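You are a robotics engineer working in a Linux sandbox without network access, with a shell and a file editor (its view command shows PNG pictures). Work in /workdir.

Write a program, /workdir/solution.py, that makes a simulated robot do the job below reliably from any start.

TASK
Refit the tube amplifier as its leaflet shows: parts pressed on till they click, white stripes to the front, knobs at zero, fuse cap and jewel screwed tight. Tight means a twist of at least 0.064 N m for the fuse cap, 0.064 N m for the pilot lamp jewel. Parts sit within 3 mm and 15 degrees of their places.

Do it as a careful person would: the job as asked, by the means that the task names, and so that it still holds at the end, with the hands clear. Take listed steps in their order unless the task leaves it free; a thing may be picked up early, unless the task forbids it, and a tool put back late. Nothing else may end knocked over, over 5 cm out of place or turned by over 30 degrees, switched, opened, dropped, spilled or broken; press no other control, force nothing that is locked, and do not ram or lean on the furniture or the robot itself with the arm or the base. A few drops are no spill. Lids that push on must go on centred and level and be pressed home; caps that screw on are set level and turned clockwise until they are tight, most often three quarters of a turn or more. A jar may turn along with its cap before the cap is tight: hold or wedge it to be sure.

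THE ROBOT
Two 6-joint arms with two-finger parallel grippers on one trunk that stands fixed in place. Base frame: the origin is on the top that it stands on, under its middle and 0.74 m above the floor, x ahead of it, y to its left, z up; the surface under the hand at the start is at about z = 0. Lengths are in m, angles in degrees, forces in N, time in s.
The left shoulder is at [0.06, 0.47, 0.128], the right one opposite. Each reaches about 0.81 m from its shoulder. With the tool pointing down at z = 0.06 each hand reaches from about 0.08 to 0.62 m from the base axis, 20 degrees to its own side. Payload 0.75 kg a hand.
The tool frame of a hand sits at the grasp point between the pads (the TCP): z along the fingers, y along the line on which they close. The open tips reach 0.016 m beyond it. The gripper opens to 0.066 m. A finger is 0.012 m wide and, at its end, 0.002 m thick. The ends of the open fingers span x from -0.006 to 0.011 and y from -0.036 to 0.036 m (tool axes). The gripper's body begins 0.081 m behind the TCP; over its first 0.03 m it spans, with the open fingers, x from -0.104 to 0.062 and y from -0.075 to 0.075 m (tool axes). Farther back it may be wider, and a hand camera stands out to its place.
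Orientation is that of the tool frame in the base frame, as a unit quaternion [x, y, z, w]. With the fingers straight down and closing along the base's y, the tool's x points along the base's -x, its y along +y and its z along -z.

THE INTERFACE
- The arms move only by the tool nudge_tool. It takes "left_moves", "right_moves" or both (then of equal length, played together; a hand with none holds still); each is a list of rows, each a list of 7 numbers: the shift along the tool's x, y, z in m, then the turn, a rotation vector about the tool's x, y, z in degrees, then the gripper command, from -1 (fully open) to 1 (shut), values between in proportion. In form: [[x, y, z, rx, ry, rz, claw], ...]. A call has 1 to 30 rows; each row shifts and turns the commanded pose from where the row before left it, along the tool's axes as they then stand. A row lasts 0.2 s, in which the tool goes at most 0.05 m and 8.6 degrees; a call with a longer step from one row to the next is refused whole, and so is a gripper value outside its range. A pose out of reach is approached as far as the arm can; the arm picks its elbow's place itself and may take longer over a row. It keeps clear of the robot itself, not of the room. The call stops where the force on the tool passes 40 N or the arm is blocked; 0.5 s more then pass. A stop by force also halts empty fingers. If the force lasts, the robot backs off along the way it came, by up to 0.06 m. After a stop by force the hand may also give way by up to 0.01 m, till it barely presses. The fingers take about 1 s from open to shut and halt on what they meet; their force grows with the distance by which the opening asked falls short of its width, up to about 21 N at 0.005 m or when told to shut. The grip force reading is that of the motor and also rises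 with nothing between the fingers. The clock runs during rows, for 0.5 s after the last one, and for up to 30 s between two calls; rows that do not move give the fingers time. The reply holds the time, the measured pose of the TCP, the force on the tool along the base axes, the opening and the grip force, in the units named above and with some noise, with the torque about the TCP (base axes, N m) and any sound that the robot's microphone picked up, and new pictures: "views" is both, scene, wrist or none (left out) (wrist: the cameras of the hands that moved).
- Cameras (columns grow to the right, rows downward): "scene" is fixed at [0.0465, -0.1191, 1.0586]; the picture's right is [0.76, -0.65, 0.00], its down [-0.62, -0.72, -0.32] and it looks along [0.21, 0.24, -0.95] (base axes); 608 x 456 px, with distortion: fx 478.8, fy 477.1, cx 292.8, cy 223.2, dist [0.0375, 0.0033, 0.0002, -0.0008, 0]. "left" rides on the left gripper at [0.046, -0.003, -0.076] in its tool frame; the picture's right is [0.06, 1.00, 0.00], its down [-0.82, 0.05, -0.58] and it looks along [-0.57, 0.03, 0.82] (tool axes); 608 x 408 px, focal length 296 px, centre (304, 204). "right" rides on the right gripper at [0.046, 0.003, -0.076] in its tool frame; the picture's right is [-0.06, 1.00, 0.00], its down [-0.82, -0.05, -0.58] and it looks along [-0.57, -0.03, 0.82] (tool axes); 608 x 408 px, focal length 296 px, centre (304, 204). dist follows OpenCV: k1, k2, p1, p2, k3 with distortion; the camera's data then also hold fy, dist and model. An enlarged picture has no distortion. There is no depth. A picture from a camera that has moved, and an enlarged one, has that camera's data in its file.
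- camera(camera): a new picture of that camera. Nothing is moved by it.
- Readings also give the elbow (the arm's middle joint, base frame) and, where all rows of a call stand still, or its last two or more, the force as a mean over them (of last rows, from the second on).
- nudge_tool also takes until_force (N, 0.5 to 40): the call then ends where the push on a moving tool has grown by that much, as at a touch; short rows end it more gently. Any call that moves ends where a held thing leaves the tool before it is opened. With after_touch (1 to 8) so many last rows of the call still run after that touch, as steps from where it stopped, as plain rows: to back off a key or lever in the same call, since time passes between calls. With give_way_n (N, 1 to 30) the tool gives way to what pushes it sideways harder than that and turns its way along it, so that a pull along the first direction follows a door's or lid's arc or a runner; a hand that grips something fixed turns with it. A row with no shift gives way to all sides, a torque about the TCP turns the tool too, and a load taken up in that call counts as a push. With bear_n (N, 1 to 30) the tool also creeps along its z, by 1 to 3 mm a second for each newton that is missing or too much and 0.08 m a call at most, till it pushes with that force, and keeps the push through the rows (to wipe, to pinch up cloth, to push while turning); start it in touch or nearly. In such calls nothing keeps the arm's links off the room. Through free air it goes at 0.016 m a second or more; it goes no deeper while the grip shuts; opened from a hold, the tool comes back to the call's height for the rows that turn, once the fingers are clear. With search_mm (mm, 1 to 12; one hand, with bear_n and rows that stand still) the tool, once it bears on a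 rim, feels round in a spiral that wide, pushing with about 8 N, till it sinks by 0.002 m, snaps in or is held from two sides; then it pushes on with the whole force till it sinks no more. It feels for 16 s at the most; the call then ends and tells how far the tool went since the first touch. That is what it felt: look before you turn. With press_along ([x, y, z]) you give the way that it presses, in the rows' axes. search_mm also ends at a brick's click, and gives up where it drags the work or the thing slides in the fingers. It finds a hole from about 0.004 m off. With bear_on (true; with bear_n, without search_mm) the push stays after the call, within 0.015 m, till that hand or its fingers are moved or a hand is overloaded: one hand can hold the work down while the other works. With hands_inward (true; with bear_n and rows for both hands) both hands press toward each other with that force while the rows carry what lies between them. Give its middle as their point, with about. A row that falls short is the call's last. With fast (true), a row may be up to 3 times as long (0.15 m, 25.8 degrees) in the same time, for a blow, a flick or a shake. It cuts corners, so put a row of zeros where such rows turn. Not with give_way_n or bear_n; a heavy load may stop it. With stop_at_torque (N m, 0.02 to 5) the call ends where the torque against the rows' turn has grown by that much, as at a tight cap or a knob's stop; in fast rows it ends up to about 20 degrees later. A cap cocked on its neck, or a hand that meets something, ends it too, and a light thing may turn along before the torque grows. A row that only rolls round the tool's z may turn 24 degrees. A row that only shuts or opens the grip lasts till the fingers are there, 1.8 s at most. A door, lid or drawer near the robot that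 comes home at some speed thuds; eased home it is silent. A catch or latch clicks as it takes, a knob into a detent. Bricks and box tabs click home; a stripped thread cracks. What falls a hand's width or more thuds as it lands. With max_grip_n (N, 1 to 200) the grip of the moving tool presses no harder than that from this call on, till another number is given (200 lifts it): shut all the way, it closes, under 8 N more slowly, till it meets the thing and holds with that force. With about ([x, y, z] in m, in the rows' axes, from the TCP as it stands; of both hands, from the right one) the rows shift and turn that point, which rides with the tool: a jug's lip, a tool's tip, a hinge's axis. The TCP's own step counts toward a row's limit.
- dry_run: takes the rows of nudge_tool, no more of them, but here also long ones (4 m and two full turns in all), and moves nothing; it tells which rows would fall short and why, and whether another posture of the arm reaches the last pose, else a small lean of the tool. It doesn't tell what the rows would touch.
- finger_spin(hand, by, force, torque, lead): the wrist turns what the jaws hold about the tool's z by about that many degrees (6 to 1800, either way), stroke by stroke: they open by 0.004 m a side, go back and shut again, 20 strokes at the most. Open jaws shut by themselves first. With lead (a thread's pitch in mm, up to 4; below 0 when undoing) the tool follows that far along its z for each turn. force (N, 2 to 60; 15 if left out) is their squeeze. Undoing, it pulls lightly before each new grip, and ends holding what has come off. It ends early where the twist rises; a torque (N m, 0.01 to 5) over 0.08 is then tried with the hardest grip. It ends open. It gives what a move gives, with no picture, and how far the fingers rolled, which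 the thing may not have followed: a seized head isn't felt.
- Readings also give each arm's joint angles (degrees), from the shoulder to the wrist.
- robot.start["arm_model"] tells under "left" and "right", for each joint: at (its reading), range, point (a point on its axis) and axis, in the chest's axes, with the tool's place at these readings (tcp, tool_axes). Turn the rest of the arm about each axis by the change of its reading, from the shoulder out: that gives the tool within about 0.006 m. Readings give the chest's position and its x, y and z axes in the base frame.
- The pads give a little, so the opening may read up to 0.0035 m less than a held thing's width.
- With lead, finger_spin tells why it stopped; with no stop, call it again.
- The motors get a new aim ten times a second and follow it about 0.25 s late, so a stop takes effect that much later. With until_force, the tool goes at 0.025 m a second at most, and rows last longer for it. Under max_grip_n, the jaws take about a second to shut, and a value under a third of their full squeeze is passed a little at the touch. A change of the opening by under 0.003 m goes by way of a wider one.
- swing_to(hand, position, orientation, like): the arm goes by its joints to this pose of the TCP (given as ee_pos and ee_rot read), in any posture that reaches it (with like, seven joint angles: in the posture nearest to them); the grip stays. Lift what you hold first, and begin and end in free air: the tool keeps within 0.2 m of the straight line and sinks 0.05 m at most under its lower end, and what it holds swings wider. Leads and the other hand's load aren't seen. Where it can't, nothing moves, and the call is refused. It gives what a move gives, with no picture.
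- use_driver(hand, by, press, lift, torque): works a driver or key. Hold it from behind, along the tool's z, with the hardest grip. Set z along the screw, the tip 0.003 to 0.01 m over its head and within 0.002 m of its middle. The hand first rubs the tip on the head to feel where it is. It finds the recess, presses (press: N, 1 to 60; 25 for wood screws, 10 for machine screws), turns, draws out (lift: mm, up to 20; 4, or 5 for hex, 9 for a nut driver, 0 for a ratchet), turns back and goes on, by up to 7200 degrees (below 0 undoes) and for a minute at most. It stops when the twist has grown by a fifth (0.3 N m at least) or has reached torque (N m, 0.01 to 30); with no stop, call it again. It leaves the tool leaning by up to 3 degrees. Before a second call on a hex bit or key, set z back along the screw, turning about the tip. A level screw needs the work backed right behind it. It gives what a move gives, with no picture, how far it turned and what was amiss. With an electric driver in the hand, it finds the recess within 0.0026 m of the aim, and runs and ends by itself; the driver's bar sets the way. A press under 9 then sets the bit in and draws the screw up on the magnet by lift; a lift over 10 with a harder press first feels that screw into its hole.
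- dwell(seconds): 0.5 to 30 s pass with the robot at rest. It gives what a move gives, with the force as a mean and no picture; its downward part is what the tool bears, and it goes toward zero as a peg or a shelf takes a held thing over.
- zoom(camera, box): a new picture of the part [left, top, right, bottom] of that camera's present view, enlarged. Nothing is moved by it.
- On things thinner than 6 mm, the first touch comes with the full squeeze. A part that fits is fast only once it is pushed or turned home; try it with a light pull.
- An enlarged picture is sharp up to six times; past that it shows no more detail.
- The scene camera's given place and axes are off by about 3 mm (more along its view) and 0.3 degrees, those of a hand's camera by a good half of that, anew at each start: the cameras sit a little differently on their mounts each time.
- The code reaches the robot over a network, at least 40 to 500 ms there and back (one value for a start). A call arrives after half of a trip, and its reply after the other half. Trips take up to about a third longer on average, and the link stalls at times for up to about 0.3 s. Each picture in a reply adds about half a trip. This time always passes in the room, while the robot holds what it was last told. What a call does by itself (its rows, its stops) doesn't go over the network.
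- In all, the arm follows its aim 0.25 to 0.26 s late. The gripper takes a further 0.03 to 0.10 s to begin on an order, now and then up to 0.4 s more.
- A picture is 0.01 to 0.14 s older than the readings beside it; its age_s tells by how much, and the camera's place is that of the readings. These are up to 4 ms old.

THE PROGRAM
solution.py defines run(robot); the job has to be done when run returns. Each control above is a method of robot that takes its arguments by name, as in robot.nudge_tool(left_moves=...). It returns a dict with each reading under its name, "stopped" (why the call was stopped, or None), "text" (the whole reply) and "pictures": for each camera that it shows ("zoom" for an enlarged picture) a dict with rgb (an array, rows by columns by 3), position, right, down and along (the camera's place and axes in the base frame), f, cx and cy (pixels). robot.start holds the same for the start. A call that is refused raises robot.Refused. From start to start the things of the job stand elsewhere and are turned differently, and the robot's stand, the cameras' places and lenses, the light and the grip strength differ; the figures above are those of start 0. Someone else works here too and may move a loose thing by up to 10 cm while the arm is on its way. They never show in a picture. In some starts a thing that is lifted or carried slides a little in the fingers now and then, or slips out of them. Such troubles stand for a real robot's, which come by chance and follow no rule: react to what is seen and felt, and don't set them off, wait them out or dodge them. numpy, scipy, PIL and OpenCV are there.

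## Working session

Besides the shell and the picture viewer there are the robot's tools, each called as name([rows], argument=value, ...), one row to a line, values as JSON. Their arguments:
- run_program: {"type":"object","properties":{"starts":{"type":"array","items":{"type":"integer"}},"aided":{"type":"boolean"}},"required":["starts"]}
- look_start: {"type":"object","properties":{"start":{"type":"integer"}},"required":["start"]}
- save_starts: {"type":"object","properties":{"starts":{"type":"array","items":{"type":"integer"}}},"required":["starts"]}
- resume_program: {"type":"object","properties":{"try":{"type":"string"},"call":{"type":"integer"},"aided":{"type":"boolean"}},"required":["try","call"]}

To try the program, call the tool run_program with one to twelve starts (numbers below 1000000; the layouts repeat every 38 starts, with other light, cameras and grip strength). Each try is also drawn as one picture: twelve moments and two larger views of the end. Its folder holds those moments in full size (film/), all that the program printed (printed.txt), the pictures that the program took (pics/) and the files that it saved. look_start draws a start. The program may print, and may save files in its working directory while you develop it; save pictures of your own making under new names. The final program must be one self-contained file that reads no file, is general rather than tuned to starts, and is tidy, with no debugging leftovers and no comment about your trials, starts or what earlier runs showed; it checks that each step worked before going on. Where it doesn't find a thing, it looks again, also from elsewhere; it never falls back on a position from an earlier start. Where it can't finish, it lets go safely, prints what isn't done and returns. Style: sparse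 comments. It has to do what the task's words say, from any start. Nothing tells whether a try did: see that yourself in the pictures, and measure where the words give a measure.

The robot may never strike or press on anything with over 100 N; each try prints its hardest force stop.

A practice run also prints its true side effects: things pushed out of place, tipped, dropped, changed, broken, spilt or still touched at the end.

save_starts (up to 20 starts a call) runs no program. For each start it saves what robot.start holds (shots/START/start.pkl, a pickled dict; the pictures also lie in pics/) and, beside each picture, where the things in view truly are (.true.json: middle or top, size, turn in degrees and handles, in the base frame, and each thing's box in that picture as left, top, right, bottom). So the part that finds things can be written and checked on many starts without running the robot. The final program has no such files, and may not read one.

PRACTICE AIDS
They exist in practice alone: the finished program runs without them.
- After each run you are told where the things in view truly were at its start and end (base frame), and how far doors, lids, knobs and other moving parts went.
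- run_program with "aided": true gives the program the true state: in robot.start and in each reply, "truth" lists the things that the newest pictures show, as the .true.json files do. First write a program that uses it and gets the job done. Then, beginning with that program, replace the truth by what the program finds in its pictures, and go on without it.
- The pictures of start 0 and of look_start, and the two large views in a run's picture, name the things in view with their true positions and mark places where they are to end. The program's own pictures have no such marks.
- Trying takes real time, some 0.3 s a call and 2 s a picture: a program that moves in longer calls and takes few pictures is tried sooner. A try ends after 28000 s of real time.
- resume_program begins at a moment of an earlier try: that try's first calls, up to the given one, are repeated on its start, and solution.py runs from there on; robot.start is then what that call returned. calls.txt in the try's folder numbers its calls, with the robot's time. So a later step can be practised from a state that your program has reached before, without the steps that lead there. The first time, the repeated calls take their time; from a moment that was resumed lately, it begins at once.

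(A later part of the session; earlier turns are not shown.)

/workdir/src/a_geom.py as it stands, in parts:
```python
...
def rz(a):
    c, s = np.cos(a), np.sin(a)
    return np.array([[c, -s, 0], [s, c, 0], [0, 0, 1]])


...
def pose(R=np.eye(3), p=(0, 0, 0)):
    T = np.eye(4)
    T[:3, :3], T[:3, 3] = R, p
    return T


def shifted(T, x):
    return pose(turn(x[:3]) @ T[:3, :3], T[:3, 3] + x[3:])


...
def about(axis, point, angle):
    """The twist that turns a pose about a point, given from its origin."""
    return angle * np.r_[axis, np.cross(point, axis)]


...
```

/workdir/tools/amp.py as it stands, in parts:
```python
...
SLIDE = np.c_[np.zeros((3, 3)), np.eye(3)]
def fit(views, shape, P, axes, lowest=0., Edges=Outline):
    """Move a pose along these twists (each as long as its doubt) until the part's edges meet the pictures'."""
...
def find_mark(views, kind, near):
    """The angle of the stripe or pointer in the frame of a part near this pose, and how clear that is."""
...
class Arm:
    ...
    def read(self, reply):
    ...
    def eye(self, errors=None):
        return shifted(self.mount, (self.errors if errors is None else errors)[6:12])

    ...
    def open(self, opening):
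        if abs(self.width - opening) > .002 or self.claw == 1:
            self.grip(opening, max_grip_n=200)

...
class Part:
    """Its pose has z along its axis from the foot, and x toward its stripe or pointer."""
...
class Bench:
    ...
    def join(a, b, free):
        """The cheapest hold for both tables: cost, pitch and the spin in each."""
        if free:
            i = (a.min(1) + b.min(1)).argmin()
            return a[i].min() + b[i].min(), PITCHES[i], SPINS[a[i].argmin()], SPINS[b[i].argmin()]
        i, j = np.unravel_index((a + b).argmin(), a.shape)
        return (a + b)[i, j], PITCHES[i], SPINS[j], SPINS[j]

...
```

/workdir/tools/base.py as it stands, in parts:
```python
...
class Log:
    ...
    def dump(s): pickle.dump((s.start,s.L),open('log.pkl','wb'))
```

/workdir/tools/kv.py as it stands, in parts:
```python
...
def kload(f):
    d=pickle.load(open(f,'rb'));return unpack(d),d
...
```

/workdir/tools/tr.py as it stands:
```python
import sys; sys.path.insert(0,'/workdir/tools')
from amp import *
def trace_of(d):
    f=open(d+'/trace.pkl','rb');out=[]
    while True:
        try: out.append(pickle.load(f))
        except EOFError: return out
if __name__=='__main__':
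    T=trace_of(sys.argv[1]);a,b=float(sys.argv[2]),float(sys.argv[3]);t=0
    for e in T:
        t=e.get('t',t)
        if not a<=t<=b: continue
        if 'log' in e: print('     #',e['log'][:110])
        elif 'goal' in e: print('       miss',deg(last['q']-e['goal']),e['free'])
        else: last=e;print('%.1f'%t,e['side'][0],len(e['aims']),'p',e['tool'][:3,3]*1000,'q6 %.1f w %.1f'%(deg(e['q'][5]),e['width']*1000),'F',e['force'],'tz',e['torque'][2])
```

```bash
cd /workdir && awk '/===== knob 1/,0' runs/033_start214/dev.txt | grep -v "scrutiny\|^hover" | cut -c1-105 | awk '!/^refit/ || c++%4==0' | head -120
```

```text
===== knob 1 right cost 2.6 pitch 8 [ 0.33 -0.27  0.  ]   t 1344
examine knob [-0.34 -0.44  0.09  0.53] score 0.76
grip knob w 20.9 [ 0.09 -0.05  0.11 -0.49 -0.06 -0.46]
pnp [ 0.38  0.44 -0.18]
refit [-1.75  0.76  0.23  0.01  1.5  -0.77] wide 0.45 score 0.45
pnp [ 0.4   0.44 -0.28]
plunge 0 aim [0. 0.] at [-0.5   0.79] depth 0.8
plunge 1 aim [ 0.25 -0.25] at [-0.22  0.53] depth 0.4
plunge 2 aim [ 0.25 -0.5 ] at [-0.37  0.08] depth 0.9
refit [ 0.41  1.07  1.27  0.32 -0.02 -0.23] wide 0.37 score 0.36
plunge 3 aim [ 0.5 -0.5] at [-0.38  0.25] depth 0.6
plunge 4 aim [ 0.75 -0.5 ] at [0.02 0.17] depth 0.3
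plunge 5 aim [ 0.75 -0.75] at [-1.21 -1.58] depth 4.8
press 0 -0.2 []
  !! t1446  heard: snap
press 5 -1.2 ['snap']
rest [ 0.07  0.57  0.06 -0.91 -1.38 -1.16]
done knob loosened 0 t 1451 cpu 70
===== knob 2 right cost 2.9 pitch 0 [ 0.21 -0.25  0.  ]   t 1451
examine knob [-0.06 -0.13 -0.35  0.69] score 0.78
grip knob w 19.8 [ 0.16 -0.13 -0.09 -0.25  0.28 -0.46]
pnp [ 0.22  0.29 -0.3 ]
pnp [ 0.17  0.42 -0.35]
refit [ 0.1   0.13  0.02 -0.02 -0.01  0.03] wide 0.62 score 0.63
plunge 0 aim [0. 0.] at [1.44 0.25] depth 1.2
plunge 1 aim [-0.25  0.  ] at [0.13 1.22] depth 0.0
plunge 2 aim [-0.25 -0.25] at [ 1.95 -0.54] depth 1.8
plunge 3 aim [-0.25 -0.25] at [ 1.72 -1.05] depth 5.8
  !! t1528  heard: snap
press 0 -0.8 ['snap']
rest [-0.07 -0.72 -0.48  2.07 -1.17 -0.75]
done knob loosened 0 t 1533 cpu 72
===== knob 3 right cost 3.5 pitch -8 [ 0.29 -0.22  0.  ]   t 1533
examine knob [ 0.52 -0.41  0.23  0.74] score 0.79
grip knob w 19.8 [ 0.4  -0.39  0.2   0.68  1.28  0.04]
pnp [ 0.09  0.3  -0.34]
refit [ 0.03 -0.48 -0.27 -0.26  1.33 -0.05] wide 0.64 score 0.65
pnp [ 0.15  0.32 -0.23]
plunge 0 aim [0. 0.] at [0.69 1.49] depth -0.1
plunge 1 aim [0. 0.] at [ 2.01 -0.12] depth 1.1
plunge 2 aim [0. 0.] at [1.54 4.25] depth -0.2
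refit [-0.31 -2.06 -0.23 -0.51  0.06 -0.03] wide 0.78 score 0.78
plunge 3 aim [0. 0.] at [0.94 2.05] depth -0.1
plunge 4 aim [0. 0.] at [0.64 2.89] depth -0.3
plunge 5 aim [0. 0.] at [1.72 0.97] depth 0.7
plunge 6 aim [0. 0.] at [1.28 0.17] depth 0.8
refit [-0.01  0.05 -0.08  0.02  0.01 -0.01] wide 0.81 score 0.81
plunge 7 aim [-0.25  0.  ] at [1.35 2.91] depth -0.0
plunge 8 aim [-0.25  0.  ] at [0.69 2.38] depth -0.5
plunge 9 aim [-0.25  0.  ] at [0.32 2.76] depth -0.5
plunge 10 aim [-0.25  0.  ] at [1.87 0.43] depth 0.9
refit [-0.01 -0.07  0.02 -0.04 -0.    0.03] wide 0.79 score 0.79
plunge 11 aim [-0.25  0.  ] at [0.35 2.69] depth -0.5
plunge 12 aim [-0.25  0.  ] at [0.96 2.17] depth -0.4
plunge 13 aim [-0.25  0.  ] at [1.16 3.07] depth -0.6
TROUBLE the knob does not go in
refit [ 0.02 -0.15  0.06 -0.04  0.02  0.14] wide 0.71 score 0.72
set down short 4.9
SURVEY missing [] scores [0.63 0.6 ] lying [] cpu 84
===== knob 3 left cost 2.6 pitch -8 [0.16 0.   0.  ]   t 1825
examine knob [4.28 0.44 0.16 0.21] score 0.71
grip knob w 19.8 [ 0.46 -0.61 -0.08  0.5   1.26  0.46]
pnp [ 0.18  0.35 -0.43]
pnp [ 0.39  0.2  -0.66]
plunge 0 aim [0. 0.] at [-0.36  0.95] depth 6.3
  !! t1882  heard: snap
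press 0 -0.8 ['snap']
rest [-0.16 -0.34 -0.07 -0.07  0.36 -0.71]
done knob loosened 0 t 1886 cpu 86
===== knob 4 right cost 3.7 pitch -8 [ 0.21 -0.29  0.  ]   t 1886
examine knob [-1.43 -0.44 -0.05  0.87] score 0.84
grip knob w 20.5 [-0.08  0.03 -0.25 -0.41  0.01 -0.68]
  !! t1911 stopped in row 11 (right hand): the held thing left the tool; the comm heard: thud
TROUBLE stopped in row 11 (right hand): the held thing left the tool; the commanded pose is now the measu
SURVEY missing [] scores [0.67] lying [] cpu 97
===== knob 4 right cost 3.7 pitch -8 [ 0.21 -0.3   0.  ]   t 1986
examine knob [-0.65 -0.43  0.18  0.95] score 0.81
grip knob w 20.5 [-0.16  0.05 -0.3   0.28 -0.42 -0.93]
pnp [-0.24  0.2   0.27]
pnp [ 0.15  0.33 -0.09]
refit [-1.83  1.09 -0.42  0.45  0.63  0.24] wide 0.38 score 0.40
plunge 0 aim [0. 0.] at [0.17 1.66] depth 2.4
press 0 8.0 []
press 5 8.2 []
press 10 8.1 []
plunge 1 aim [0. 0.] at [-0.6   2.11] depth -0.9
plunge 2 aim [0. 0.] at [1.15 2.06] depth -1.6
plunge 3 aim [0. 0.] at [-0.59 -0.45] depth 0.1
refit [-0.15 -0.02  0.31  0.04  0.03 -0.1 ] wide 0.40 score 0.40
plunge 4 aim [0.25 0.  ] at [-0.33  0.09] depth -0.6
plunge 5 aim [ 0.75 -0.25] at [-0.1   0.35] depth -0.8
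plunge 6 aim [ 1.  -0.5] at [-0.51  0.08] depth -0.5
plunge 7 aim [ 1.  -0.5] at [2.   1.57] depth -2.3
refit [ 0.42 -0.06 -0.24 -0.02 -0.11 -0.01] wide 0.43 score 0.40
plunge 8 aim [ 1.  -0.5] at [-0.16 -0.02] depth -0.5
plunge 9 aim [ 1.  -0.5] at [2.02 2.15] depth -2.2
plunge 10 aim [ 1.  -0.5] at [-0.32 -0.21] depth -0.5
plunge 11 aim [ 1.25 -0.5 ] at [-0.58  0.11] depth -0.7
refit [-0.38 -0.04 -0.23 -0.01  0.1   0.06] wide 0.42 score 0.42
plunge 12 aim [ 1.25 -0.5 ] at [1.98 1.49] depth -2.5
plunge 13 aim [ 1.25 -0.5 ] at [1.87 1.07] depth -2.6
TROUBLE the knob does not go in
TROUBLE something is in the way
refit [ 0.75 -0.53 -0.09 -0.06  0.01  0.07] wide 0.33 score 0.34
set down short 8.7
SURVEY missing [] scores [0.62] lying [] cpu 108
===== knob 4 right cost 7.7 pitch -8 [0.16 0.   0.  ]   t 2322
examine knob [-2.65 -0.3   0.39  1.06] score 0.78
grip knob w 20.5 [-0.29  0.17 -0.23 -0.81 -0.53 -2.54]
pnp [ 0.11  0.25 -0.  ]
pnp [-0.19  0.06  0.03]
plunge 0 aim [0. 0.] at [-0.52  0.32] depth 2.6
press 0 0.5 []
press 5 -0.7 []
press 10 -1.3 []
press 15 -1.2 []
press 20 -1.5 []
press 24 -1.9 []
  !! t2375  heard: snap
  !! t2378  heard: pop
```

```bash
cd /workdir && python tools/tr.py runs/033_start214 1580 1625 | cut -c1-120; python tools/tr.py runs/033_start214 2085 2115 | cut -c1-120
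```

```text
1580.1 r 5 p [272.78 -31.24  92.07] q6 -154.7 w 19.8 F [-0.8 -2.7 12.9] tz -0.01
       miss [ 0.05 -0.28 -0.63 -0.14  0.5   0.17] False
     # plunge 0 aim [0. 0.] at [0.69 1.49] depth -0.1
1581.6 r 4 p [272.85 -30.68  92.3 ] q6 -154.6 w 19.8 F [0.6 2.7 0.9] tz 0.02
1583.5 r 6 p [272.58 -31.45  99.82] q6 -154.7 w 19.8 F [-0.6  0.6 -1.5] tz 0.02
       miss [ 0.01  0.06  0.1  -0.04  0.09  0.05] False
     # refit [-0.62 -1.06  0.21 -0.13  0.12 -0.38] wide 0.78 score 0.77
1585.6 r 5 p [272.56 -32.57  94.95] q6 -155.4 w 19.8 F [ 2.3  4.2 -0.6] tz -0.01
       miss [-0.04 -0.03 -0.05 -0.01 -0.02  0.1 ] True
1586.9 r 3 p [271.74 -34.4   94.49] q6 -155.3 w 19.8 F [ 1.7  3.  -1.6] tz 0.0
       miss [ 0.01 -0.1   0.21 -0.15  0.19  0.17] True
1588.3 r 3 p [271.69 -32.93  94.83] q6 -155.4 w 19.8 F [ 0.4  1.8 -0.3] tz -0.03
       miss [-0.02 -0.02  0.    0.15  0.07  0.07] True
     # hover [ 0.2   0.15 -0.17 -0.42 -0.14  0.46]
1590.2 r 6 p [274.   -33.02  90.42] q6 -155.3 w 19.8 F [-0.7 -2.8  9.6] tz -0.01
       miss [-0.18 -0.37 -0.24 -0.18  0.17 -0.01] False
     # plunge 1 aim [0. 0.] at [ 2.01 -0.12] depth 1.1
1591.7 r 4 p [274.11 -33.42  90.38] q6 -155.3 w 19.8 F [-0.2 -1.3 -0.7] tz 0.0
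1593.6 r 6 p [273.74 -34.29  99.32] q6 -155.5 w 19.8 F [ 0.5  0.4 -2.1] tz -0.04
       miss [ 0.03  0.14 -0.02 -0.08  0.29 -0.12] False
     # refit [-0.03  0.02 -0.05 -0.01  0.02  0.03] wide 0.75 score 0.75
1595.7 r 5 p [271.54 -32.31  95.23] q6 -155.1 w 19.8 F [ 0.7 -0.1  1. ] tz -0.02
       miss [ 0.06 -0.18  0.15  0.03 -0.23  0.33] True
1597.0 r 3 p [271.84 -33.61  93.61] q6 -155.3 w 19.8 F [ 0.1 -0.3  0.3] tz -0.02
       miss [ 0.04  0.07  0.2  -0.18 -0.06  0.15] True
1598.3 r 3 p [271.68 -33.68  91.96] q6 -155.5 w 19.8 F [ 0.4 -2.3  0.8] tz -0.02
       miss [ 0.03  0.2  -0.01 -0.1   0.26 -0.02] True
1599.8 r 4 p [271.41 -33.11  93.97] q6 -155.7 w 19.8 F [ 0.6  0.7 -1.4] tz 0.0
       miss [ 0.04 -0.02  0.11 -0.01  0.03 -0.22] True
1601.1 r 3 p [272.49 -30.9   96.36] q6 -155.6 w 19.8 F [-0.3  0.7  0.1] tz 0.01
       miss [-0.01 -0.04 -0.36  0.11 -0.02 -0.2 ] True
1602.4 r 3 p [271.92 -32.66  96.58] q6 -155.4 w 19.8 F [ 0.1 -0.3 -1.1] tz 0.02
       miss [ 0.01 -0.02 -0.07 -0.06  0.12  0.03] True
1603.9 r 4 p [272.88 -32.31  94.66] q6 -155.3 w 19.8 F [-0.8 -0.3  1.3] tz -0.05
       miss [-0.01  0.08 -0.15 -0.24  0.01  0.12] True
1605.2 r 3 p [271.95 -33.79  93.19] q6 -155.5 w 19.8 F [-0.6 -1.1  0.1] tz 0.03
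       miss [ 0.01  0.04  0.18 -0.17  0.04 -0.07] True
1606.5 r 3 p [271.65 -33.3   92.72] q6 -155.5 w 19.8 F [ 0.2 -1.2  0. ] tz 0.04
       miss [-0.01  0.05  0.01  0.05  0.18 -0.02] True
1607.7 r 2 p [272.57 -31.25  92.51] q6 -155.5 w 19.8 F [1.1 1.2 1.2] tz -0.05
       miss [-0.02  0.07 -0.    0.03 -0.45 -0.04] True
     # hover [ 0.1  -0.38  0.32  0.64  1.51 -1.86]
1609.4 r 5 p [273.34 -28.8   91.74] q6 -155.4 w 19.8 F [-1.6 -1.  11. ] tz -0.04
       miss [ 0.03 -0.39 -0.41 -0.   -0.04 -0.  ] False
     # plunge 2 aim [0. 0.] at [1.54 4.25] depth -0.2
1610.9 r 4 p [273.67 -28.38  91.99] q6 -155.4 w 19.8 F [-0.3  0.3  0.9] tz -0.02
1612.8 r 6 p [273.31 -28.95  98.97] q6 -155.4 w 19.8 F [ 0.1 -0.1 -1.9] tz 0.01
       miss [-0.    0.01  0.29  0.03 -0.22  0.07] False
     # refit [-0.31 -2.06 -0.23 -0.51  0.06 -0.03] wide 0.78 score 0.78
1615.0 r 5 p [271.82 -32.64  94.13] q6 -154.4 w 19.8 F [ 1.8  4.9 -0.3] tz 0.02
       miss [ 0.12  0.08 -0.07 -0.27  0.05  0.25] True
     # hover [-0.12 -0.17 -0.04 -0.05  0.24 -0.25]
1616.9 r 6 p [272.67 -31.09  91.68] q6 -154.3 w 19.8 F [-1.8 -1.2 10.8] tz -0.01
       miss [ 0.   -0.5  -0.23 -0.05 -0.07 -0.03] False
     # plunge 3 aim [0. 0.] at [0.94 2.05] depth -0.1
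1618.4 r 4 p [272.87 -30.69  91.88] q6 -154.4 w 19.8 F [0.4 0.  0.5] tz 0.01
1620.3 r 6 p [271.83 -31.08 100.18] q6 -155.0 w 19.8 F [ 0.6  1.1 -1.9] tz -0.01
       miss [-0.01 -0.07  0.15  0.3   0.01 -0.51] False
     # refit [-0.24 -1.25  0.12 -0.22  0.03 -0.29] wide 0.79 score 0.78
1622.4 r 5 p [271.64 -32.92  93.91] q6 -154.4 w 19.8 F [ 1.7  4.  -0.6] tz -0.02
       miss [-0.02  0.01  0.01  0.15 -0.05  0.05] True
     # hover [ 0.09  0.13 -0.12 -0.24  0.2  -0.19]
1624.3 r 6 p [272.39 -30.52  91.58] q6 -154.4 w 19.8 F [-0.6 -1.4 10.8] tz 0.0
       miss [ 0.03 -0.42 -0.38  0.01 -0.06 -0.15] False
     # plunge 4 aim [0. 0.] at [0.64 2.89] depth -0.3
2085.5 r 3 p [270.97 -67.06  89.03] q6 -45.3 w 19.8 F [-1.6 -1.3  3.3] tz -0.06
       miss [ 0.12  0.03  0.01 -0.1   0.19  0.18] True
2086.6 r 2 p [270.84 -66.9   88.9 ] q6 -45.4 w 19.8 F [-2.8 -1.5  3.2] tz -0.06
       miss [0.05 0.02 0.   0.11 0.14 0.11] True
2088.1 r 4 p [272.19 -66.97  90.9 ] q6 -45.6 w 19.8 F [ 0.5 -1.3 -2. ] tz -0.01
       miss [-0.07  0.08 -0.03 -0.02  0.04 -0.13] True
2089.4 r 3 p [272.68 -67.15  91.32] q6 -45.6 w 19.8 F [ 0.3  0.6 -1.1] tz 0.0
       miss [-0.13 -0.07 -0.   -0.02 -0.04 -0.09] True
2090.5 r 2 p [272.54 -66.9   91.51] q6 -45.5 w 19.8 F [ 1.  -0.3 -1.2] tz 0.06
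       miss [-0.07 -0.   -0.08 -0.07  0.03  0.02] True
2091.6 r 2 p [272.24 -66.89  91.57] q6 -45.4 w 19.8 F [ 0.6  1.9 -1.6] tz 0.02
       miss [-0.03 -0.04  0.02 -0.06 -0.01  0.07] True
     # hover [ 0.15  0.15 -0.33  0.4  -0.16  0.51]
2093.5 r 6 p [270.88 -66.23  89.05] q6 -45.2 w 19.8 F [-4.9 -4.8 12.6] tz -0.07
       miss [ 0.25 -0.63 -0.21 -0.13  0.48 -0.19] False
     # plunge 5 aim [ 0.75 -0.25] at [-0.1   0.35] depth -0.8
2095.0 r 4 p [270.44 -66.55  88.97] q6 -45.2 w 19.8 F [-1.1 -2.4 -0.3] tz -0.01
2096.9 r 6 p [270.66 -66.49  94.86] q6 -45.7 w 19.8 F [-1.   0.7 -2.4] tz 0.04
       miss [-0.08  0.19  0.14  0.12 -0.29 -0.12] False
     # refit [ 0.09  0.23 -0.4   0.07  0.01 -0.12] wide 0.45 score 0.44
2099.0 r 5 p [273.35 -67.19  91.18] q6 -45.5 w 19.8 F [-0.7  0.4  3.6] tz -0.04
       miss [-0.18 -0.16  0.19  0.03 -0.35 -0.23] True
2100.3 r 3 p [272.98 -67.16  90.86] q6 -45.4 w 19.8 F [0.3 1.4 4.9] tz -0.04
       miss [-0.02  0.03 -0.02 -0.18 -0.03 -0.16] True
2101.5 r 2 p [272.23 -67.    90.32] q6 -45.4 w 19.8 F [-0.1  0.   2.1] tz 0.02
       miss [-0.02  0.03  0.    0.05 -0.01 -0.15] True
     # hover [ 0.36  0.39 -0.12  0.01  0.07 -0.68]
2103.2 r 5 p [270.69 -66.52  88.66] q6 -44.8 w 19.8 F [-4.8 -4.1 14.5] tz -0.09
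       miss [ 0.21 -0.44 -0.46  0.02  0.83  0.22] False
     # plunge 6 aim [ 1.  -0.5] at [-0.51  0.08] depth -0.5
2104.7 r 4 p [270.32 -66.87  88.46] q6 -44.8 w 19.8 F [-1.1 -3.1  1. ] tz 0.03
2106.6 r 6 p [270.66 -66.78  95.17] q6 -45.3 w 19.8 F [-0.1  1.  -2. ] tz 0.04
       miss [-0.08  0.17  0.1   0.09 -0.25 -0.15] False
     # refit [-0.2  -0.21  0.27  0.03  0.06 -0.06] wide 0.41 score 0.42
2108.7 r 5 p [272.75 -66.05  91.13] q6 -45.3 w 19.8 F [-0.5 -0.1  2.5] tz 0.03
       miss [-0.1  -0.02 -0.08  0.11 -0.22  0.07] True
2110.0 r 3 p [272.33 -66.4   90.66] q6 -45.3 w 19.8 F [1.3 1.6 2.9] tz 0.02
       miss [ 0.05  0.02  0.09 -0.15 -0.26  0.06] True
2111.1 r 2 p [271.06 -67.44  89.23] q6 -45.2 w 19.8 F [-0.3 -1.6 -0.5] tz 0.04
       miss [0.06 0.09 0.16 0.11 0.02 0.08] True
2112.4 r 3 p [270.95 -67.56  88.99] q6 -45.6 w 19.8 F [-2.2 -0.7  1.7] tz -0.04
       miss [ 0.01  0.04 -0.01  0.21  0.29 -0.26] True
2113.7 r 3 p [270.66 -67.03  88.66] q6 -45.1 w 19.8 F [-3.  -4.4  2.4] tz 0.0
       miss [ 0.13  0.06 -0.01  0.07  0.21  0.24] True
```

```bash
cd /workdir && ls runs/033_start214 | grep knob | awk '{printf "%s ", substr($0,1,7)}'; cat tools/kv.py
```

```text
k053_ex k054_he k055_ex k056_he k057_he k058_ex k059_he k060_he k061_he k062_he k063_he k064_he k065_he k066_ex k067_he k068_he k069_he k070_he k071_he k072_ex k073_he k074_he k075_he k076_he k077_he k078_he k079_he k080_he k081_he k082_he k083_he k084_he k085_he k086_he k087_he k088_he k090_he k092_ex k093_he k094_he k095_ex k098_ex k099_he k100_he k101_he k102_he k103_he k104_he k105_he k106_he k107_he k108_he k109_he k110_he k111_he k112_he k113_he k114_he k116_he k118_he k120_ex k121_he k122_he k123_he k124_ex k125_he k126_he k127_he k128_he k129_he k130_he k131_he k132_he k133_he k134_he import sys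,glob; sys.path.insert(0,'/workdir/tools')
from amp import *
def unpack(x):
    K=x['K'];v=View(dict(rgb=cv2.imdecode(x['rgb'],1)[...,::-1],f=K[0,0],cx=K[0,2]+.5,cy=K[1,2]+.5),x['T'],x['q'])
    v.open=np.unpackbits(x['open'])[:v.open.size].reshape(v.open.shape);v.wood=x.get('wood');return v
def kload(f):
    d=pickle.load(open(f,'rb'));return unpack(d),d
def over(v,shape,Ps,cols=((0,255,0),(255,0,255)),gain=None):
    im=v.rgb.astype(np.float32);im=np.uint8(np.clip(im*(gain or 230/np.percentile(im,99)),0,255))[...,::-1].copy()
    for P,c in zip(Ps,cols):
        o=Outline(v,shape,P,.0005,0)
        for u,w in zip(o.U,o.weight):
            if w>0: cv2.circle(im,(int(round(u[0])),int(round(u[1]))),1,c,-1)
    return im
def sheet(ims,cols,out,sc=1.,crop=None):
    if crop: ims=[i[crop[1]:crop[3],crop[0]:crop[2]] for i in ims]
    ims=[cv2.resize(i,None,fx=sc,fy=sc,interpolation=cv2.INTER_AREA) for i in ims];h=max(i.shape[0] for i in ims);w=max(i.shape[1] for i in ims)
    S=np.zeros((-(-len(ims)//cols)*h,cols*w,3),np.uint8)
    for k,i in enumerate(ims): S[k//cols*h:k//cols*h+i.shape[0],k%cols*w:k%cols*w+i.shape[1]]=i
    cv2.imwrite(out,S)
def label_(im,t,x=110): return cv2.putText(im,t,(x,20),0,.6,(0,255,255),2)
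if __name__=='__main__':
    ims=[]
    for f in sys.argv[3:]:
        v,d=kload(f);ims.append(label_(over(v,SHAPES[d['kind']],[d['P']]) if 'kind' in d else v.rgb[...,::-1].copy(),f.split('start')[1][:-4]))
    sheet(ims,int(sys.argv[1]),'tmp/a.png',float(sys.argv[2]),crop=(100,0,508,408))
```

```bash
cd /workdir && d=runs/033_start214; python tools/kv.py 4 .75 $d/k060* $d/k061* $d/k064* $d/k074* $d/k080* $d/k100* $d/k101* $d/k108*
```

```text
(no output)
```

View /workdir/tmp/a.png

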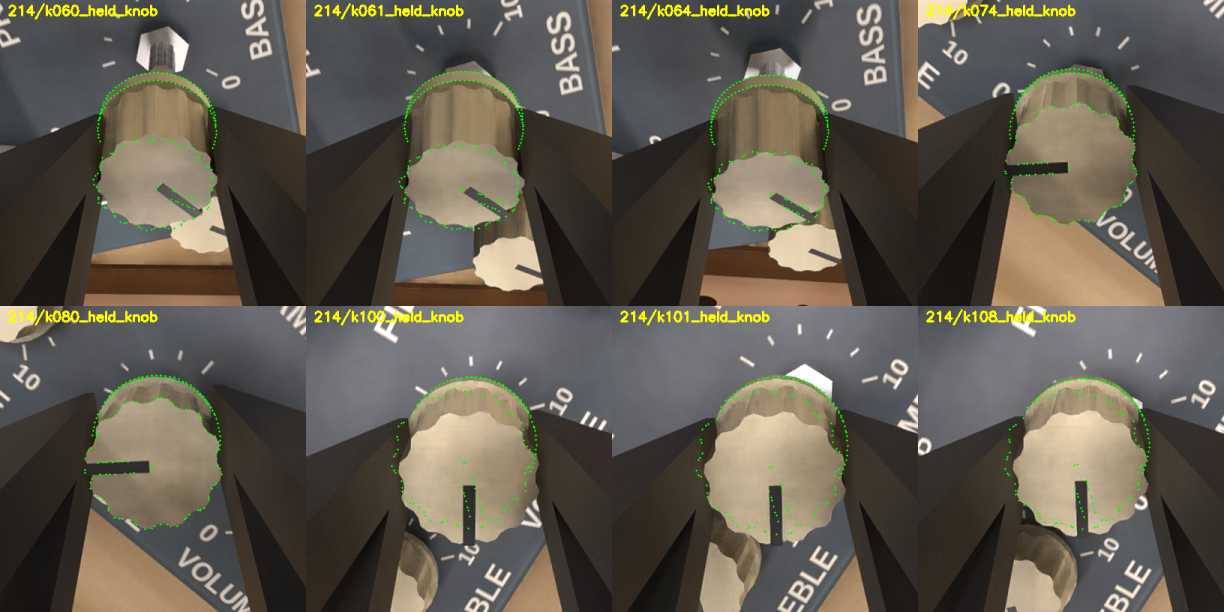

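```bash
cd /workdir && awk '/===== knob 0/,/===== knob 1/' runs/033_start221/dev.txt | grep -v "^hover\|^pnp" | cut -c1-100 | head -16; ls runs/033_start221 | grep knob | head -12 | awk '{printf "%s ", substr($0,1,7)}'; echo; ls runs/033_start223 | grep knob | awk '{printf "%s ", substr($0,1,7)}'; echo; grep -c "===== knob" runs/033_start223/dev.txt;  grep "===== knob" runs/033_start223/dev.txt | cut -c1-70 | head -6
```

```text
===== knob 0 left cost 3.6 pitch 8 [ 0.16 -0.13  0.  ]   t 1832
travel cost 0.11 miss 21
examine knob [ 0.41 -0.83 -0.47  1.36] score 0.73
grip knob w 20.6 [-0.09 -0.02  0.01 -0.41  0.51 -1.69]
refit [-0.6  -0.28 -7.27  0.34 -0.42 -0.03] wide 0.59 score 0.58
refit [-0.59 -0.36 -2.16 -0.01  0.02 -0.12] wide 0.59 score 0.60
plunge 0 aim [0. 0.] at [ 0.4  -0.87] depth 1.6
refit [-0.65  0.91 -1.41  0.39  0.1  -0.34] wide 0.58 score 0.60
plunge 1 aim [-0.25  0.25] at [ 0.8  -0.75] depth 1.5
refit [-0.35  2.26 -0.86  0.47  0.01 -0.2 ] wide 0.59 score 0.60
plunge 2 aim [-0.25  0.25] at [-0.58  0.38] depth 5.4
press 0 0.4 []
  !! t1898  heard: snap
press 5 -0.6 ['snap']
rest [-0.36 -0.56 -0.61 -0.68  0.5  -0.54]
NOTE pointer off by -29
k085_ex k086_he k087_he k088_he k089_he k090_ex k091_he k092_he k093_he k094_he k095_ex k096_he 
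k076_ex k077_he k078_he k079_ex k080_he k081_he k082_ex k083_he k084_he k085_ex k086_he k087_he k088_ex k089_he k090_ex k091_he k092_he k094_he k101_ex k102_he k103_he k105_he k112_ex k113_he k114_he k116_he k123_ex k124_he k125_he k127_he k128_ex k129_he k130_he 
10
===== knob 0 left cost 4.1 pitch 16 [ 0.16 -0.16  0.  ]   t 1601
===== knob 1 right cost 4.7 pitch 16 [ 0.4  -0.22  0.  ]   t 1640
===== knob 2 right cost 3.1 pitch 8 [ 0.25 -0.18  0.  ]   t 1685
===== knob 3 right cost 5.3 pitch 8 [ 0.48 -0.15  0.  ]   t 1727
===== knob 3 right cost 21.8 pitch 16 [ 0.25 -0.28  0.  ] stage  t 178
===== knob 3 right cost 16.8 pitch 0 [0.16 0.   0.  ]   t 1824
```

```bash
cd /workdir && d=runs/033_start221; e=runs/033_start223; python tools/kv.py 4 .75 $d/k085* $d/k086* $d/k089* $d/k090* $e/k085* $e/k086* $e/k087* runs/033_start214/k123*
```

```text
(no output)
```

View /workdir/tmp/a.png

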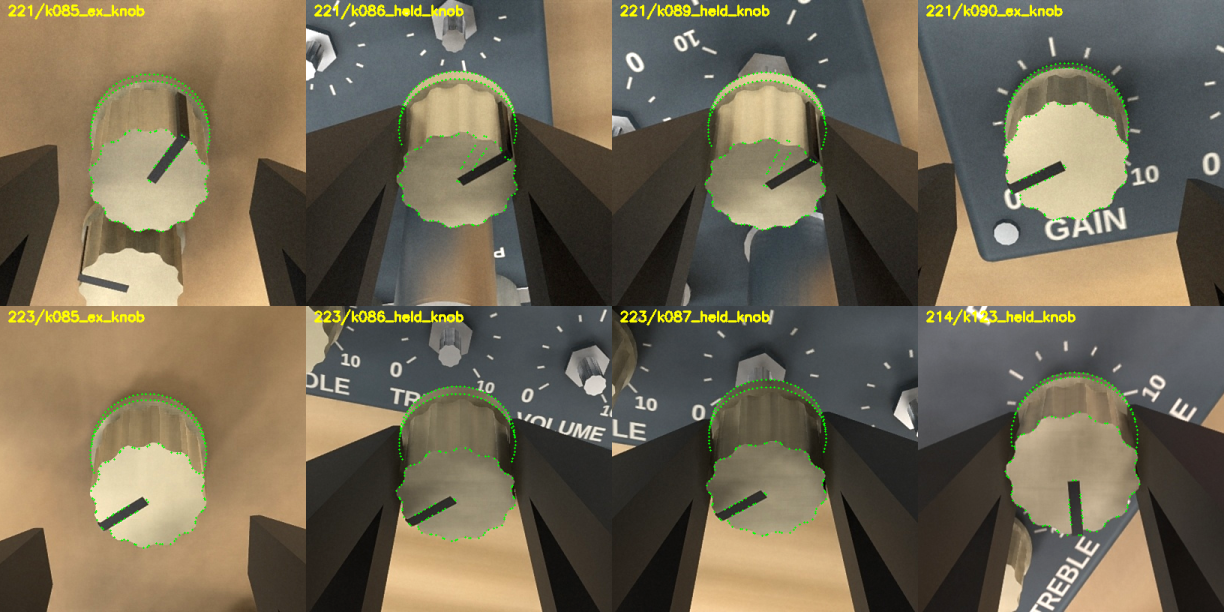

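```bash
cd /workdir && nproc && cat > tmp/r1.py <<'E'
import sys,glob; sys.path.insert(0,'tools')
from kv import *
from multiprocessing import Pool
cv2.setNumThreads(1)
def loose(G,part,slide,tilt,shape):
    axis,middle=G[:3,2],G[:3,2]*part.spec.hold
    return [*SLIDE*[[slide],[.0007],[slide]],about([0,1,0],middle,tilt),about([1,0,0],middle,.0005/part.shape.height)]+[about(axis,axis,.04)]*bool(shape.lines)
def one(f):
    v,d=kload(f);part=Part(d['kind'],np.eye(4));G=d['P0'];S=part.shape;views=[v]
    out=[fit(views,S,G,loose(G,part,.0012,.03,S))]
    for lean,dz in ((0,0),(-.15,0),(.15,0),(-.3,0),(.3,0),(0,.01)):
        Q=shifted(G,about([0,1,0],G[:3,2]*part.spec.hold,lean)+[0,0,0,0,0,dz])
        Q,s=fit(views,S.plain,Q,loose(Q,part,.005,.12 if lean==0 else .07,S.plain))
        if S.lines:
            a,c=find_mark(views,'knob',Q);Q=Q@pose(rz(a*(c>.15)))
        out.append(fit(views,S,Q,loose(Q,part,.0012,.03,S)))
    return f,d['kind'],G,d['P'],out
if __name__=='__main__':
    fs=sorted(glob.glob('runs/033*/k*_held*'))
    with Pool() as p: R=p.map(one,fs,8)
    pickle.dump(R,open('tmp/r1.pkl','wb'));print(len(R))
E
time python tmp/r1.py
```

```text
2
Still running in the background as job /tmp/bash_jobs.1000/3448ce800ae8 (pid 19525).
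```

```bash
cd /workdir && ls runs/033_start223/film | tr '\n' ' '; grep -n -A12 "===== capacitor 1" runs/033_start223/dev.txt | cut -c1-130 | head -8; python tools/tr.py runs/033_start223 425 450 | grep -v miss | cut -c1-120 | head
```

```text
00_0s.png 01_63s.png 02_122s.png 03_230s.png 04_362s.png 05_555s.png 06_901s.png 07_1109s.png 08_1364s.png 09_1682s.png 10_2070s.png 11_2453s.png 61:===== capacitor 1 left cost 12.7 pitch 0 [0.13 0.32 0.  ] stage  t 347
62-examine capacitor [-41.73   0.54  -0.1    0.42] score 0.65
63:===== capacitor 1 left cost 5.9 pitch 8 [0.13 0.32 0.  ]   t 357
64-examine capacitor [-0.22 -0.59 -0.59 -0.59] score 0.55
65-grip capacitor w 33.6 [-0.09 -0.26 -0.84 -0.22  0.01 -0.46]
66-  !! t373 stopped in row 9 (left hand): the held thing left the tool; the comman 
67-TROUBLE stopped in row 9 (left hand): the held thing left the tool; the commanded pose is now the measured one
68-scrutiny capacitor [ 478.5 -387.5] was 0.73 lying now 0.15 lying [-2.53  0.69]
426.9 r 7 p [ 515.16 -312.9   271.12] q6 -3.2 w 66.1 F [3.8 2.1 1. ] tz 0.05
429.5 r 9 p [ 516.76 -149.14  269.16] q6 31.5 w 66.1 F [-4.6 -3.7 -2.6] tz 0.02
431.5 r 6 p [ 463.51 -122.32  260.42] q6 38.9 w 66.1 F [-4.2 -2.9 -3. ] tz 0.02
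433.7 r 7 p [392.78 -94.74 255.57] q6 48.2 w 66.1 F [3.9 5.8 2.2] tz 0.03
435.7 r 6 p [309.23 -71.6  252.14] q6 58.7 w 66.1 F [2.7 4.5 2.2] tz 0.03
438.0 r 7 p [219.98 -72.45 254.33] q6 69.2 w 66.1 F [0.6 3.4 1.5] tz 0.01
440.0 r 6 p [127.97 -71.83 253.87] q6 81.1 w 66.1 F [-0.2  3.7  1. ] tz 0.02
445.1 r 21 p [ 191.2  -623.58  367.04] q6 -0.8 w 66.1 F [ 0.6 -0.3  2.1] tz 0.04
```

View /workdir/runs/033_start223/film.png

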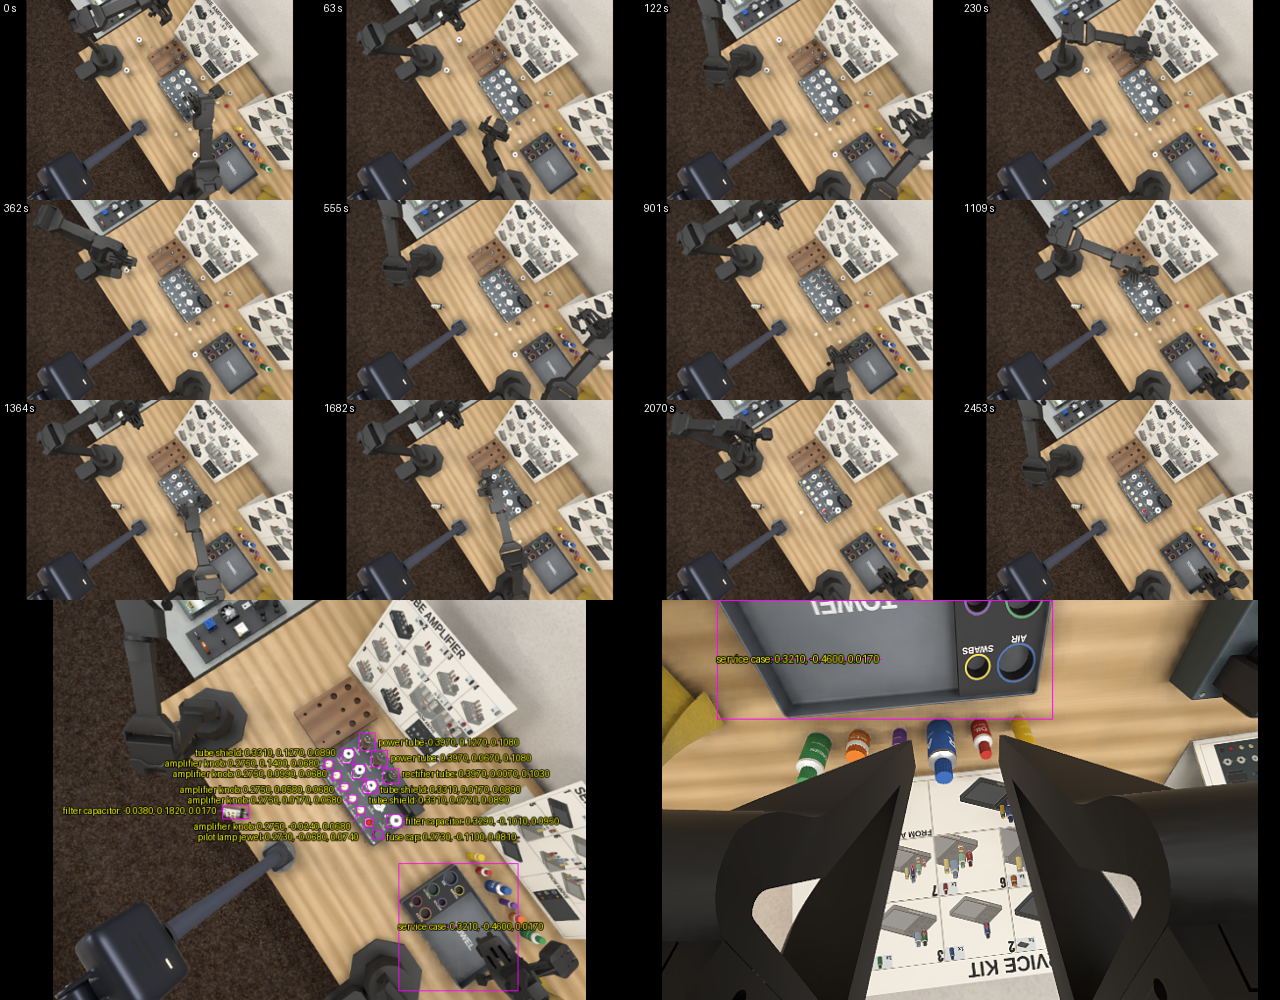

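```bash
cd /workdir && cat > tmp/s4.py <<'E'
import sys,glob; sys.path.insert(0,'tools')
from tr import *
for d in sorted(glob.glob('runs/029*')+glob.glob('runs/03[0-3]*')):
    if 'left the tool' not in open(d+'/dev.txt').read() and 'slipped' not in open(d+'/dev.txt').read(): continue
    T=trace_of(d)
    for e in T:
        if 'aims' in e: last=e
        l=e.get('log','')
        if l.startswith('====='): cur=l
        if l.startswith('grip'): g=last
        if '!!' in l and 'left the tool' in l or 'has slipped' in l:
            print(d[5:],cur[6:20],'dt %.0f'%(last['t']-g['t']),'from',np.round(g['tool'][:3,3]*1000),'moved',np.round((last['tool']-g['tool'])[:3,3]*1000),'thud' in l, l[-30:] if 'slipped' in l else '')
E
python tmp/s4.py; cat /tmp/bash_jobs.1000/3448ce800ae8/stdout
```

```text
2Traceback (most recent call last):
  File "/workdir/tmp/s4.py", line 5, in <module>
    T=trace_of(d)
  File "/workdir/tools/tr.py", line 4, in trace_of
    f=open(d+'/trace.pkl','rb');out=[]
FileNotFoundError: [Errno 2] No such file or directory: 'runs/029_start120/trace.pkl'
```

```bash
cd /workdir && sed -i "s#glob.glob('runs/029\*')+##; s#    T=trace_of(d)#    if not os.path.exists(d+'/trace.pkl'): continue\n    T=trace_of(d)#" tmp/s4.py && python tmp/s4.py; grep -c "left the tool" runs/02[5-9]*/dev.txt runs/030*/dev.txt | grep -v ":0"; df -h . | tail -1
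```

```text
030_start124 preamp 0 left  dt 54 from [177. 251.  60.] moved [ 149. -292.   57.] False 
030_start124 preamp 0 left  dt 430 from [177. 251.  60.] moved [150.  74.  43.] False 
030_start124 shield 1 left  dt 4 from [ 95. -67.  51.] moved [15.  7. 35.] False 
030_start126 preamp 0 left  dt 51 from [480. 295.  61.] moved [-245.    1.   35.] False 
030_start126 jewel 0 right  dt 24 from [271. -17.  86.] moved [-3. -3. 47.] False 
030_start127 preamp 0 left  dt 4 from [376. 317.  57.] moved [-0.  0.  0.] False 
030_start128 capacitor 0 ri dt 3 from [163.  -1.  58.] moved [ -1.  -1. 120.] False 
030_start153 preamp 0 left  dt 62 from [265. 390.  61.] moved [ 108. -120.   35.] False 
030_start158 preamp 0 left  dt 34 from [381. 476.  62.] moved [ -51. -525.   57.] False 
030_start158 jewel 0 right  dt 20 from [274. -71.  85.] moved [-2. -2. 30.] False 
030_start158 jewel 0 right  dt 4 from [269. -71.  78.] moved [-2.  0. 68.] False 
031_start204 capacitor 0 le dt 4 from [561. 358.  60.] moved [-8. -4. 91.] False 
033_start214 knob 4 right c dt 4 from [ 212. -292.   22.] moved [ -2.  -1. 146.] True 
033_start221 capacitor 1 ri dt 4 from [164.  -2.  60.] moved [  0.  -2. 125.] False 
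033_start221 shield 1 right dt 4 from [ 439. -248.   51.] moved [-5. -1. 90.] False 
033_start221 shield 2 right dt 14 from [479. -54.  51.] moved [-317.   57.   29.] False BLE the shield has slipped out
033_start221 shield 2 right dt 15 from [479. -54.  51.] moved [-317.   57.   29.] False 
033_start221 knob 4 right c dt 5 from [ 324. -180.   22.] moved [-130.   40.   55.] False 
033_start223 capacitor 1 le dt 4 from [131. 320.  60.] moved [ -1.   0. 140.] False 
runs/029_start120/dev.txt:2
runs/030_start124/dev.txt:6
runs/030_start126/dev.txt:4
runs/030_start127/dev.txt:2
runs/030_start128/dev.txt:2
runs/030_start153/dev.txt:2
runs/030_start158/dev.txt:6
/dev/vda        252G  9.9G   72G  13% /
```

```bash
cd /workdir && cat > tmp/s5.py <<'E'
import glob,re,numpy as np,collections
NUM=r'-?\d+\.\d*'
R=collections.defaultdict(collections.Counter)
for f in sorted(glob.glob('runs/03[013]*/dev.txt')):
    L=open(f).read().split('\n');cur='';seq=[]
    for i,l in enumerate(L):
        w=l.split()
        if l.startswith('====='): cur=w[1];hd=l
        if l.startswith('NOTE mend'): cur='mend'
        if l.startswith('plunge'): pl=l
        if l.startswith('press'):
            if w[1]=='0': seq=[]
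            seq.append(w[2])
            if not any(x.startswith('press') for x in L[i+1:i+3]):
                R[cur][w[1]+('!' if 'snap' in l else '')]+=1
                if cur not in('mend','shield') and (int(w[1])>10 or 'snap' not in l): print(f[5:17],hd[6:38].replace('cost','').replace('pitch','p'),pl[pl.index('at'):],' '.join(seq),'snap' in l, [x[:34] for x in L[i+1:i+4] if x.startswith(('rest','  !!'))][:1])
for k,c in R.items(): print(k,sorted(c.items()))
E
python tmp/s5.py | cut -c1-175; cat /tmp/bash_jobs.1000/3448ce800ae8/stdout
```

```text
030_start127 knob 3 right  1.4 p 0 [  at [0.15 0.01] depth 5.7 0.8 -0.4 -1.6 -2.2 True ['rest [ 0.87  0.53 -0.09 -0.32 -0.9']
030_start131 capacitor 0 left  8.7 p  at [-0.73 -1.1 ] depth 3.0 10.0 6.0 0.1 -1.3 True ['rest [-1.16  0.18 -0.02 -0.97 -1.8']
030_start163 power 0 left  0.0 p 0 [0 at [0.53 0.06] depth 2.6 7.1 5.1 1.2 -1.1 True ['rest [-0.95 -0.87 -0.05  1.39 -0.3']
030_start163 capacitor 1 left  1.7 p  at [-0.19  0.25] depth 2.8 2.2 1.7 -0.2 -0.9 True ['rest [-0.74 -0.13 -0.24 -0.3  -0.7']
031_start196 rectifier 0 left  1.6 p  at [ 0.04 -0.11] depth 4.5 0.8 0.6 1.3 -0.3 True ['rest [-0.39  0.19 -0.27  0.23 -0.8']
031_start196 knob 2 right  4.1 p 8 [  at [0.59 1.46] depth 3.1 -1.0 -1.0 -1.3 -2.2 True ['rest [ 0.4  -0.1  -0.81  0.3  -0.0']
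031_start199 power 0 left  0.0 p 0 [0 at [-0.43 -0.25] depth 3.2 3.2 2.8 0.8 -0.6 True ['rest [-0.04  0.58 -0.26 -1.44  0.2']
031_start203 power 0 left  0.0 p 0 [0 at [-0.16  0.55] depth 2.4 5.2 2.4 0.3 -1.0 True ['rest [-0.29 -0.34 -0.03  0.3  -0.6']
031_start204 power 0 left  0.6 p 8 [0 at [ 0.06 -0.07] depth 4.0 1.5 0.8 0.5 -0.6 True ['rest [-0.21 -0.22 -0.25  0.61  0.1']
031_start208 power 1 left  0.4 p 0 [0 at [ 0.29 -0.03] depth 2.9 10.0 8.7 -0.8 -1.6 True ['rest [ 0.5  -0.16 -0.34  1.18  0.3']
033_start211 power 0 left  0.0 p 0 [0 at [ 0.56 -0.37] depth 2.4 10.7 9.1 6.3 False []
033_start211 capacitor 1 left  1.6 p  at [ 0.92 -0.01] depth 2.6 10.6 7.6 3.5 -0.8 True ['rest [-0.16  0.04  0.05  0.2   0.4']
033_start212 rectifier 0 left  1.4 p  at [-0.03  0.12] depth 4.7 1.5 0.8 0.4 -0.7 True ['rest [ 0.14 -0.7  -0.14  0.85 -0.3']
033_start214 knob 4 right  3.7 p -8 [ at [0.17 1.66] depth 2.4 8.0 8.2 8.1 False []
033_start214 knob 4 right  7.7 p -8 [ at [-0.52  0.32] depth 2.6 0.5 -0.7 -1.3 -1.2 -1.5 -1.9 False ['  !! t2375  heard: snap']
033_start216 power 0 left  0.0 p 0 [0 at [0.77 0.18] depth 2.8 7.4 7.2 6.6 False []
033_start217 capacitor 0 left  4.6 p  at [-0.38 -0.26] depth 2.4 6.6 4.2 0.5 -0.6 True ['rest [-0.59  0.08 -0.05 -0.93 -0.2']
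033_start218 capacitor 1 left  2.0 p  at [-0.61  0.78] depth 3.5 3.6 3.4 0.5 -0.4 True ['rest [ 0.04  0.37 -0.05 -0.16  0.4']
033_start218 bulb 0 left  1.5 p -8 [0 at [-0.03  0.19] depth 2.3 3.7 2.2 1.0 -0.2 True ['rest [-0.17  0.42  0.59  0.27 -0.1']
033_start222 capacitor 0 left  9.0 p  at [-1.4  -0.85] depth 3.0 3.2 2.3 1.0 -0.1 True ['rest [ 0.04  0.08  0.08 -1.23 -0.4']
033_start223 knob 3 right  5.3 p 8 [  at [0.94 1.68] depth 2.9 1.2 -0.9 -1.6 -2.7 -7.7 True ['rest [-0.05  0.08  0.46 -1.01  0.5']
power [('0!', 19), ('10', 2), ('10!', 26), ('15!', 5), ('5!', 21)]
rectifier [('0!', 10), ('10!', 20), ('15!', 2), ('5!', 3)]
capacitor [('0!', 15), ('10!', 23), ('15!', 6), ('5!', 24)]
preamp [('0!', 78), ('5!', 12)]
shield [('0!', 16), ('10!', 20), ('15!', 5), ('5!', 57)]
bulb [('0!', 20), ('10!', 6), ('15!', 1), ('5!', 7)]
mend [('0!', 5), ('10!', 2), ('15', 11), ('15!', 1), ('5!', 2)]
knob [('0!', 85), ('10', 1), ('10!', 10), ('15!', 2), ('20!', 1), ('24', 1), ('5!', 75)]
2
```

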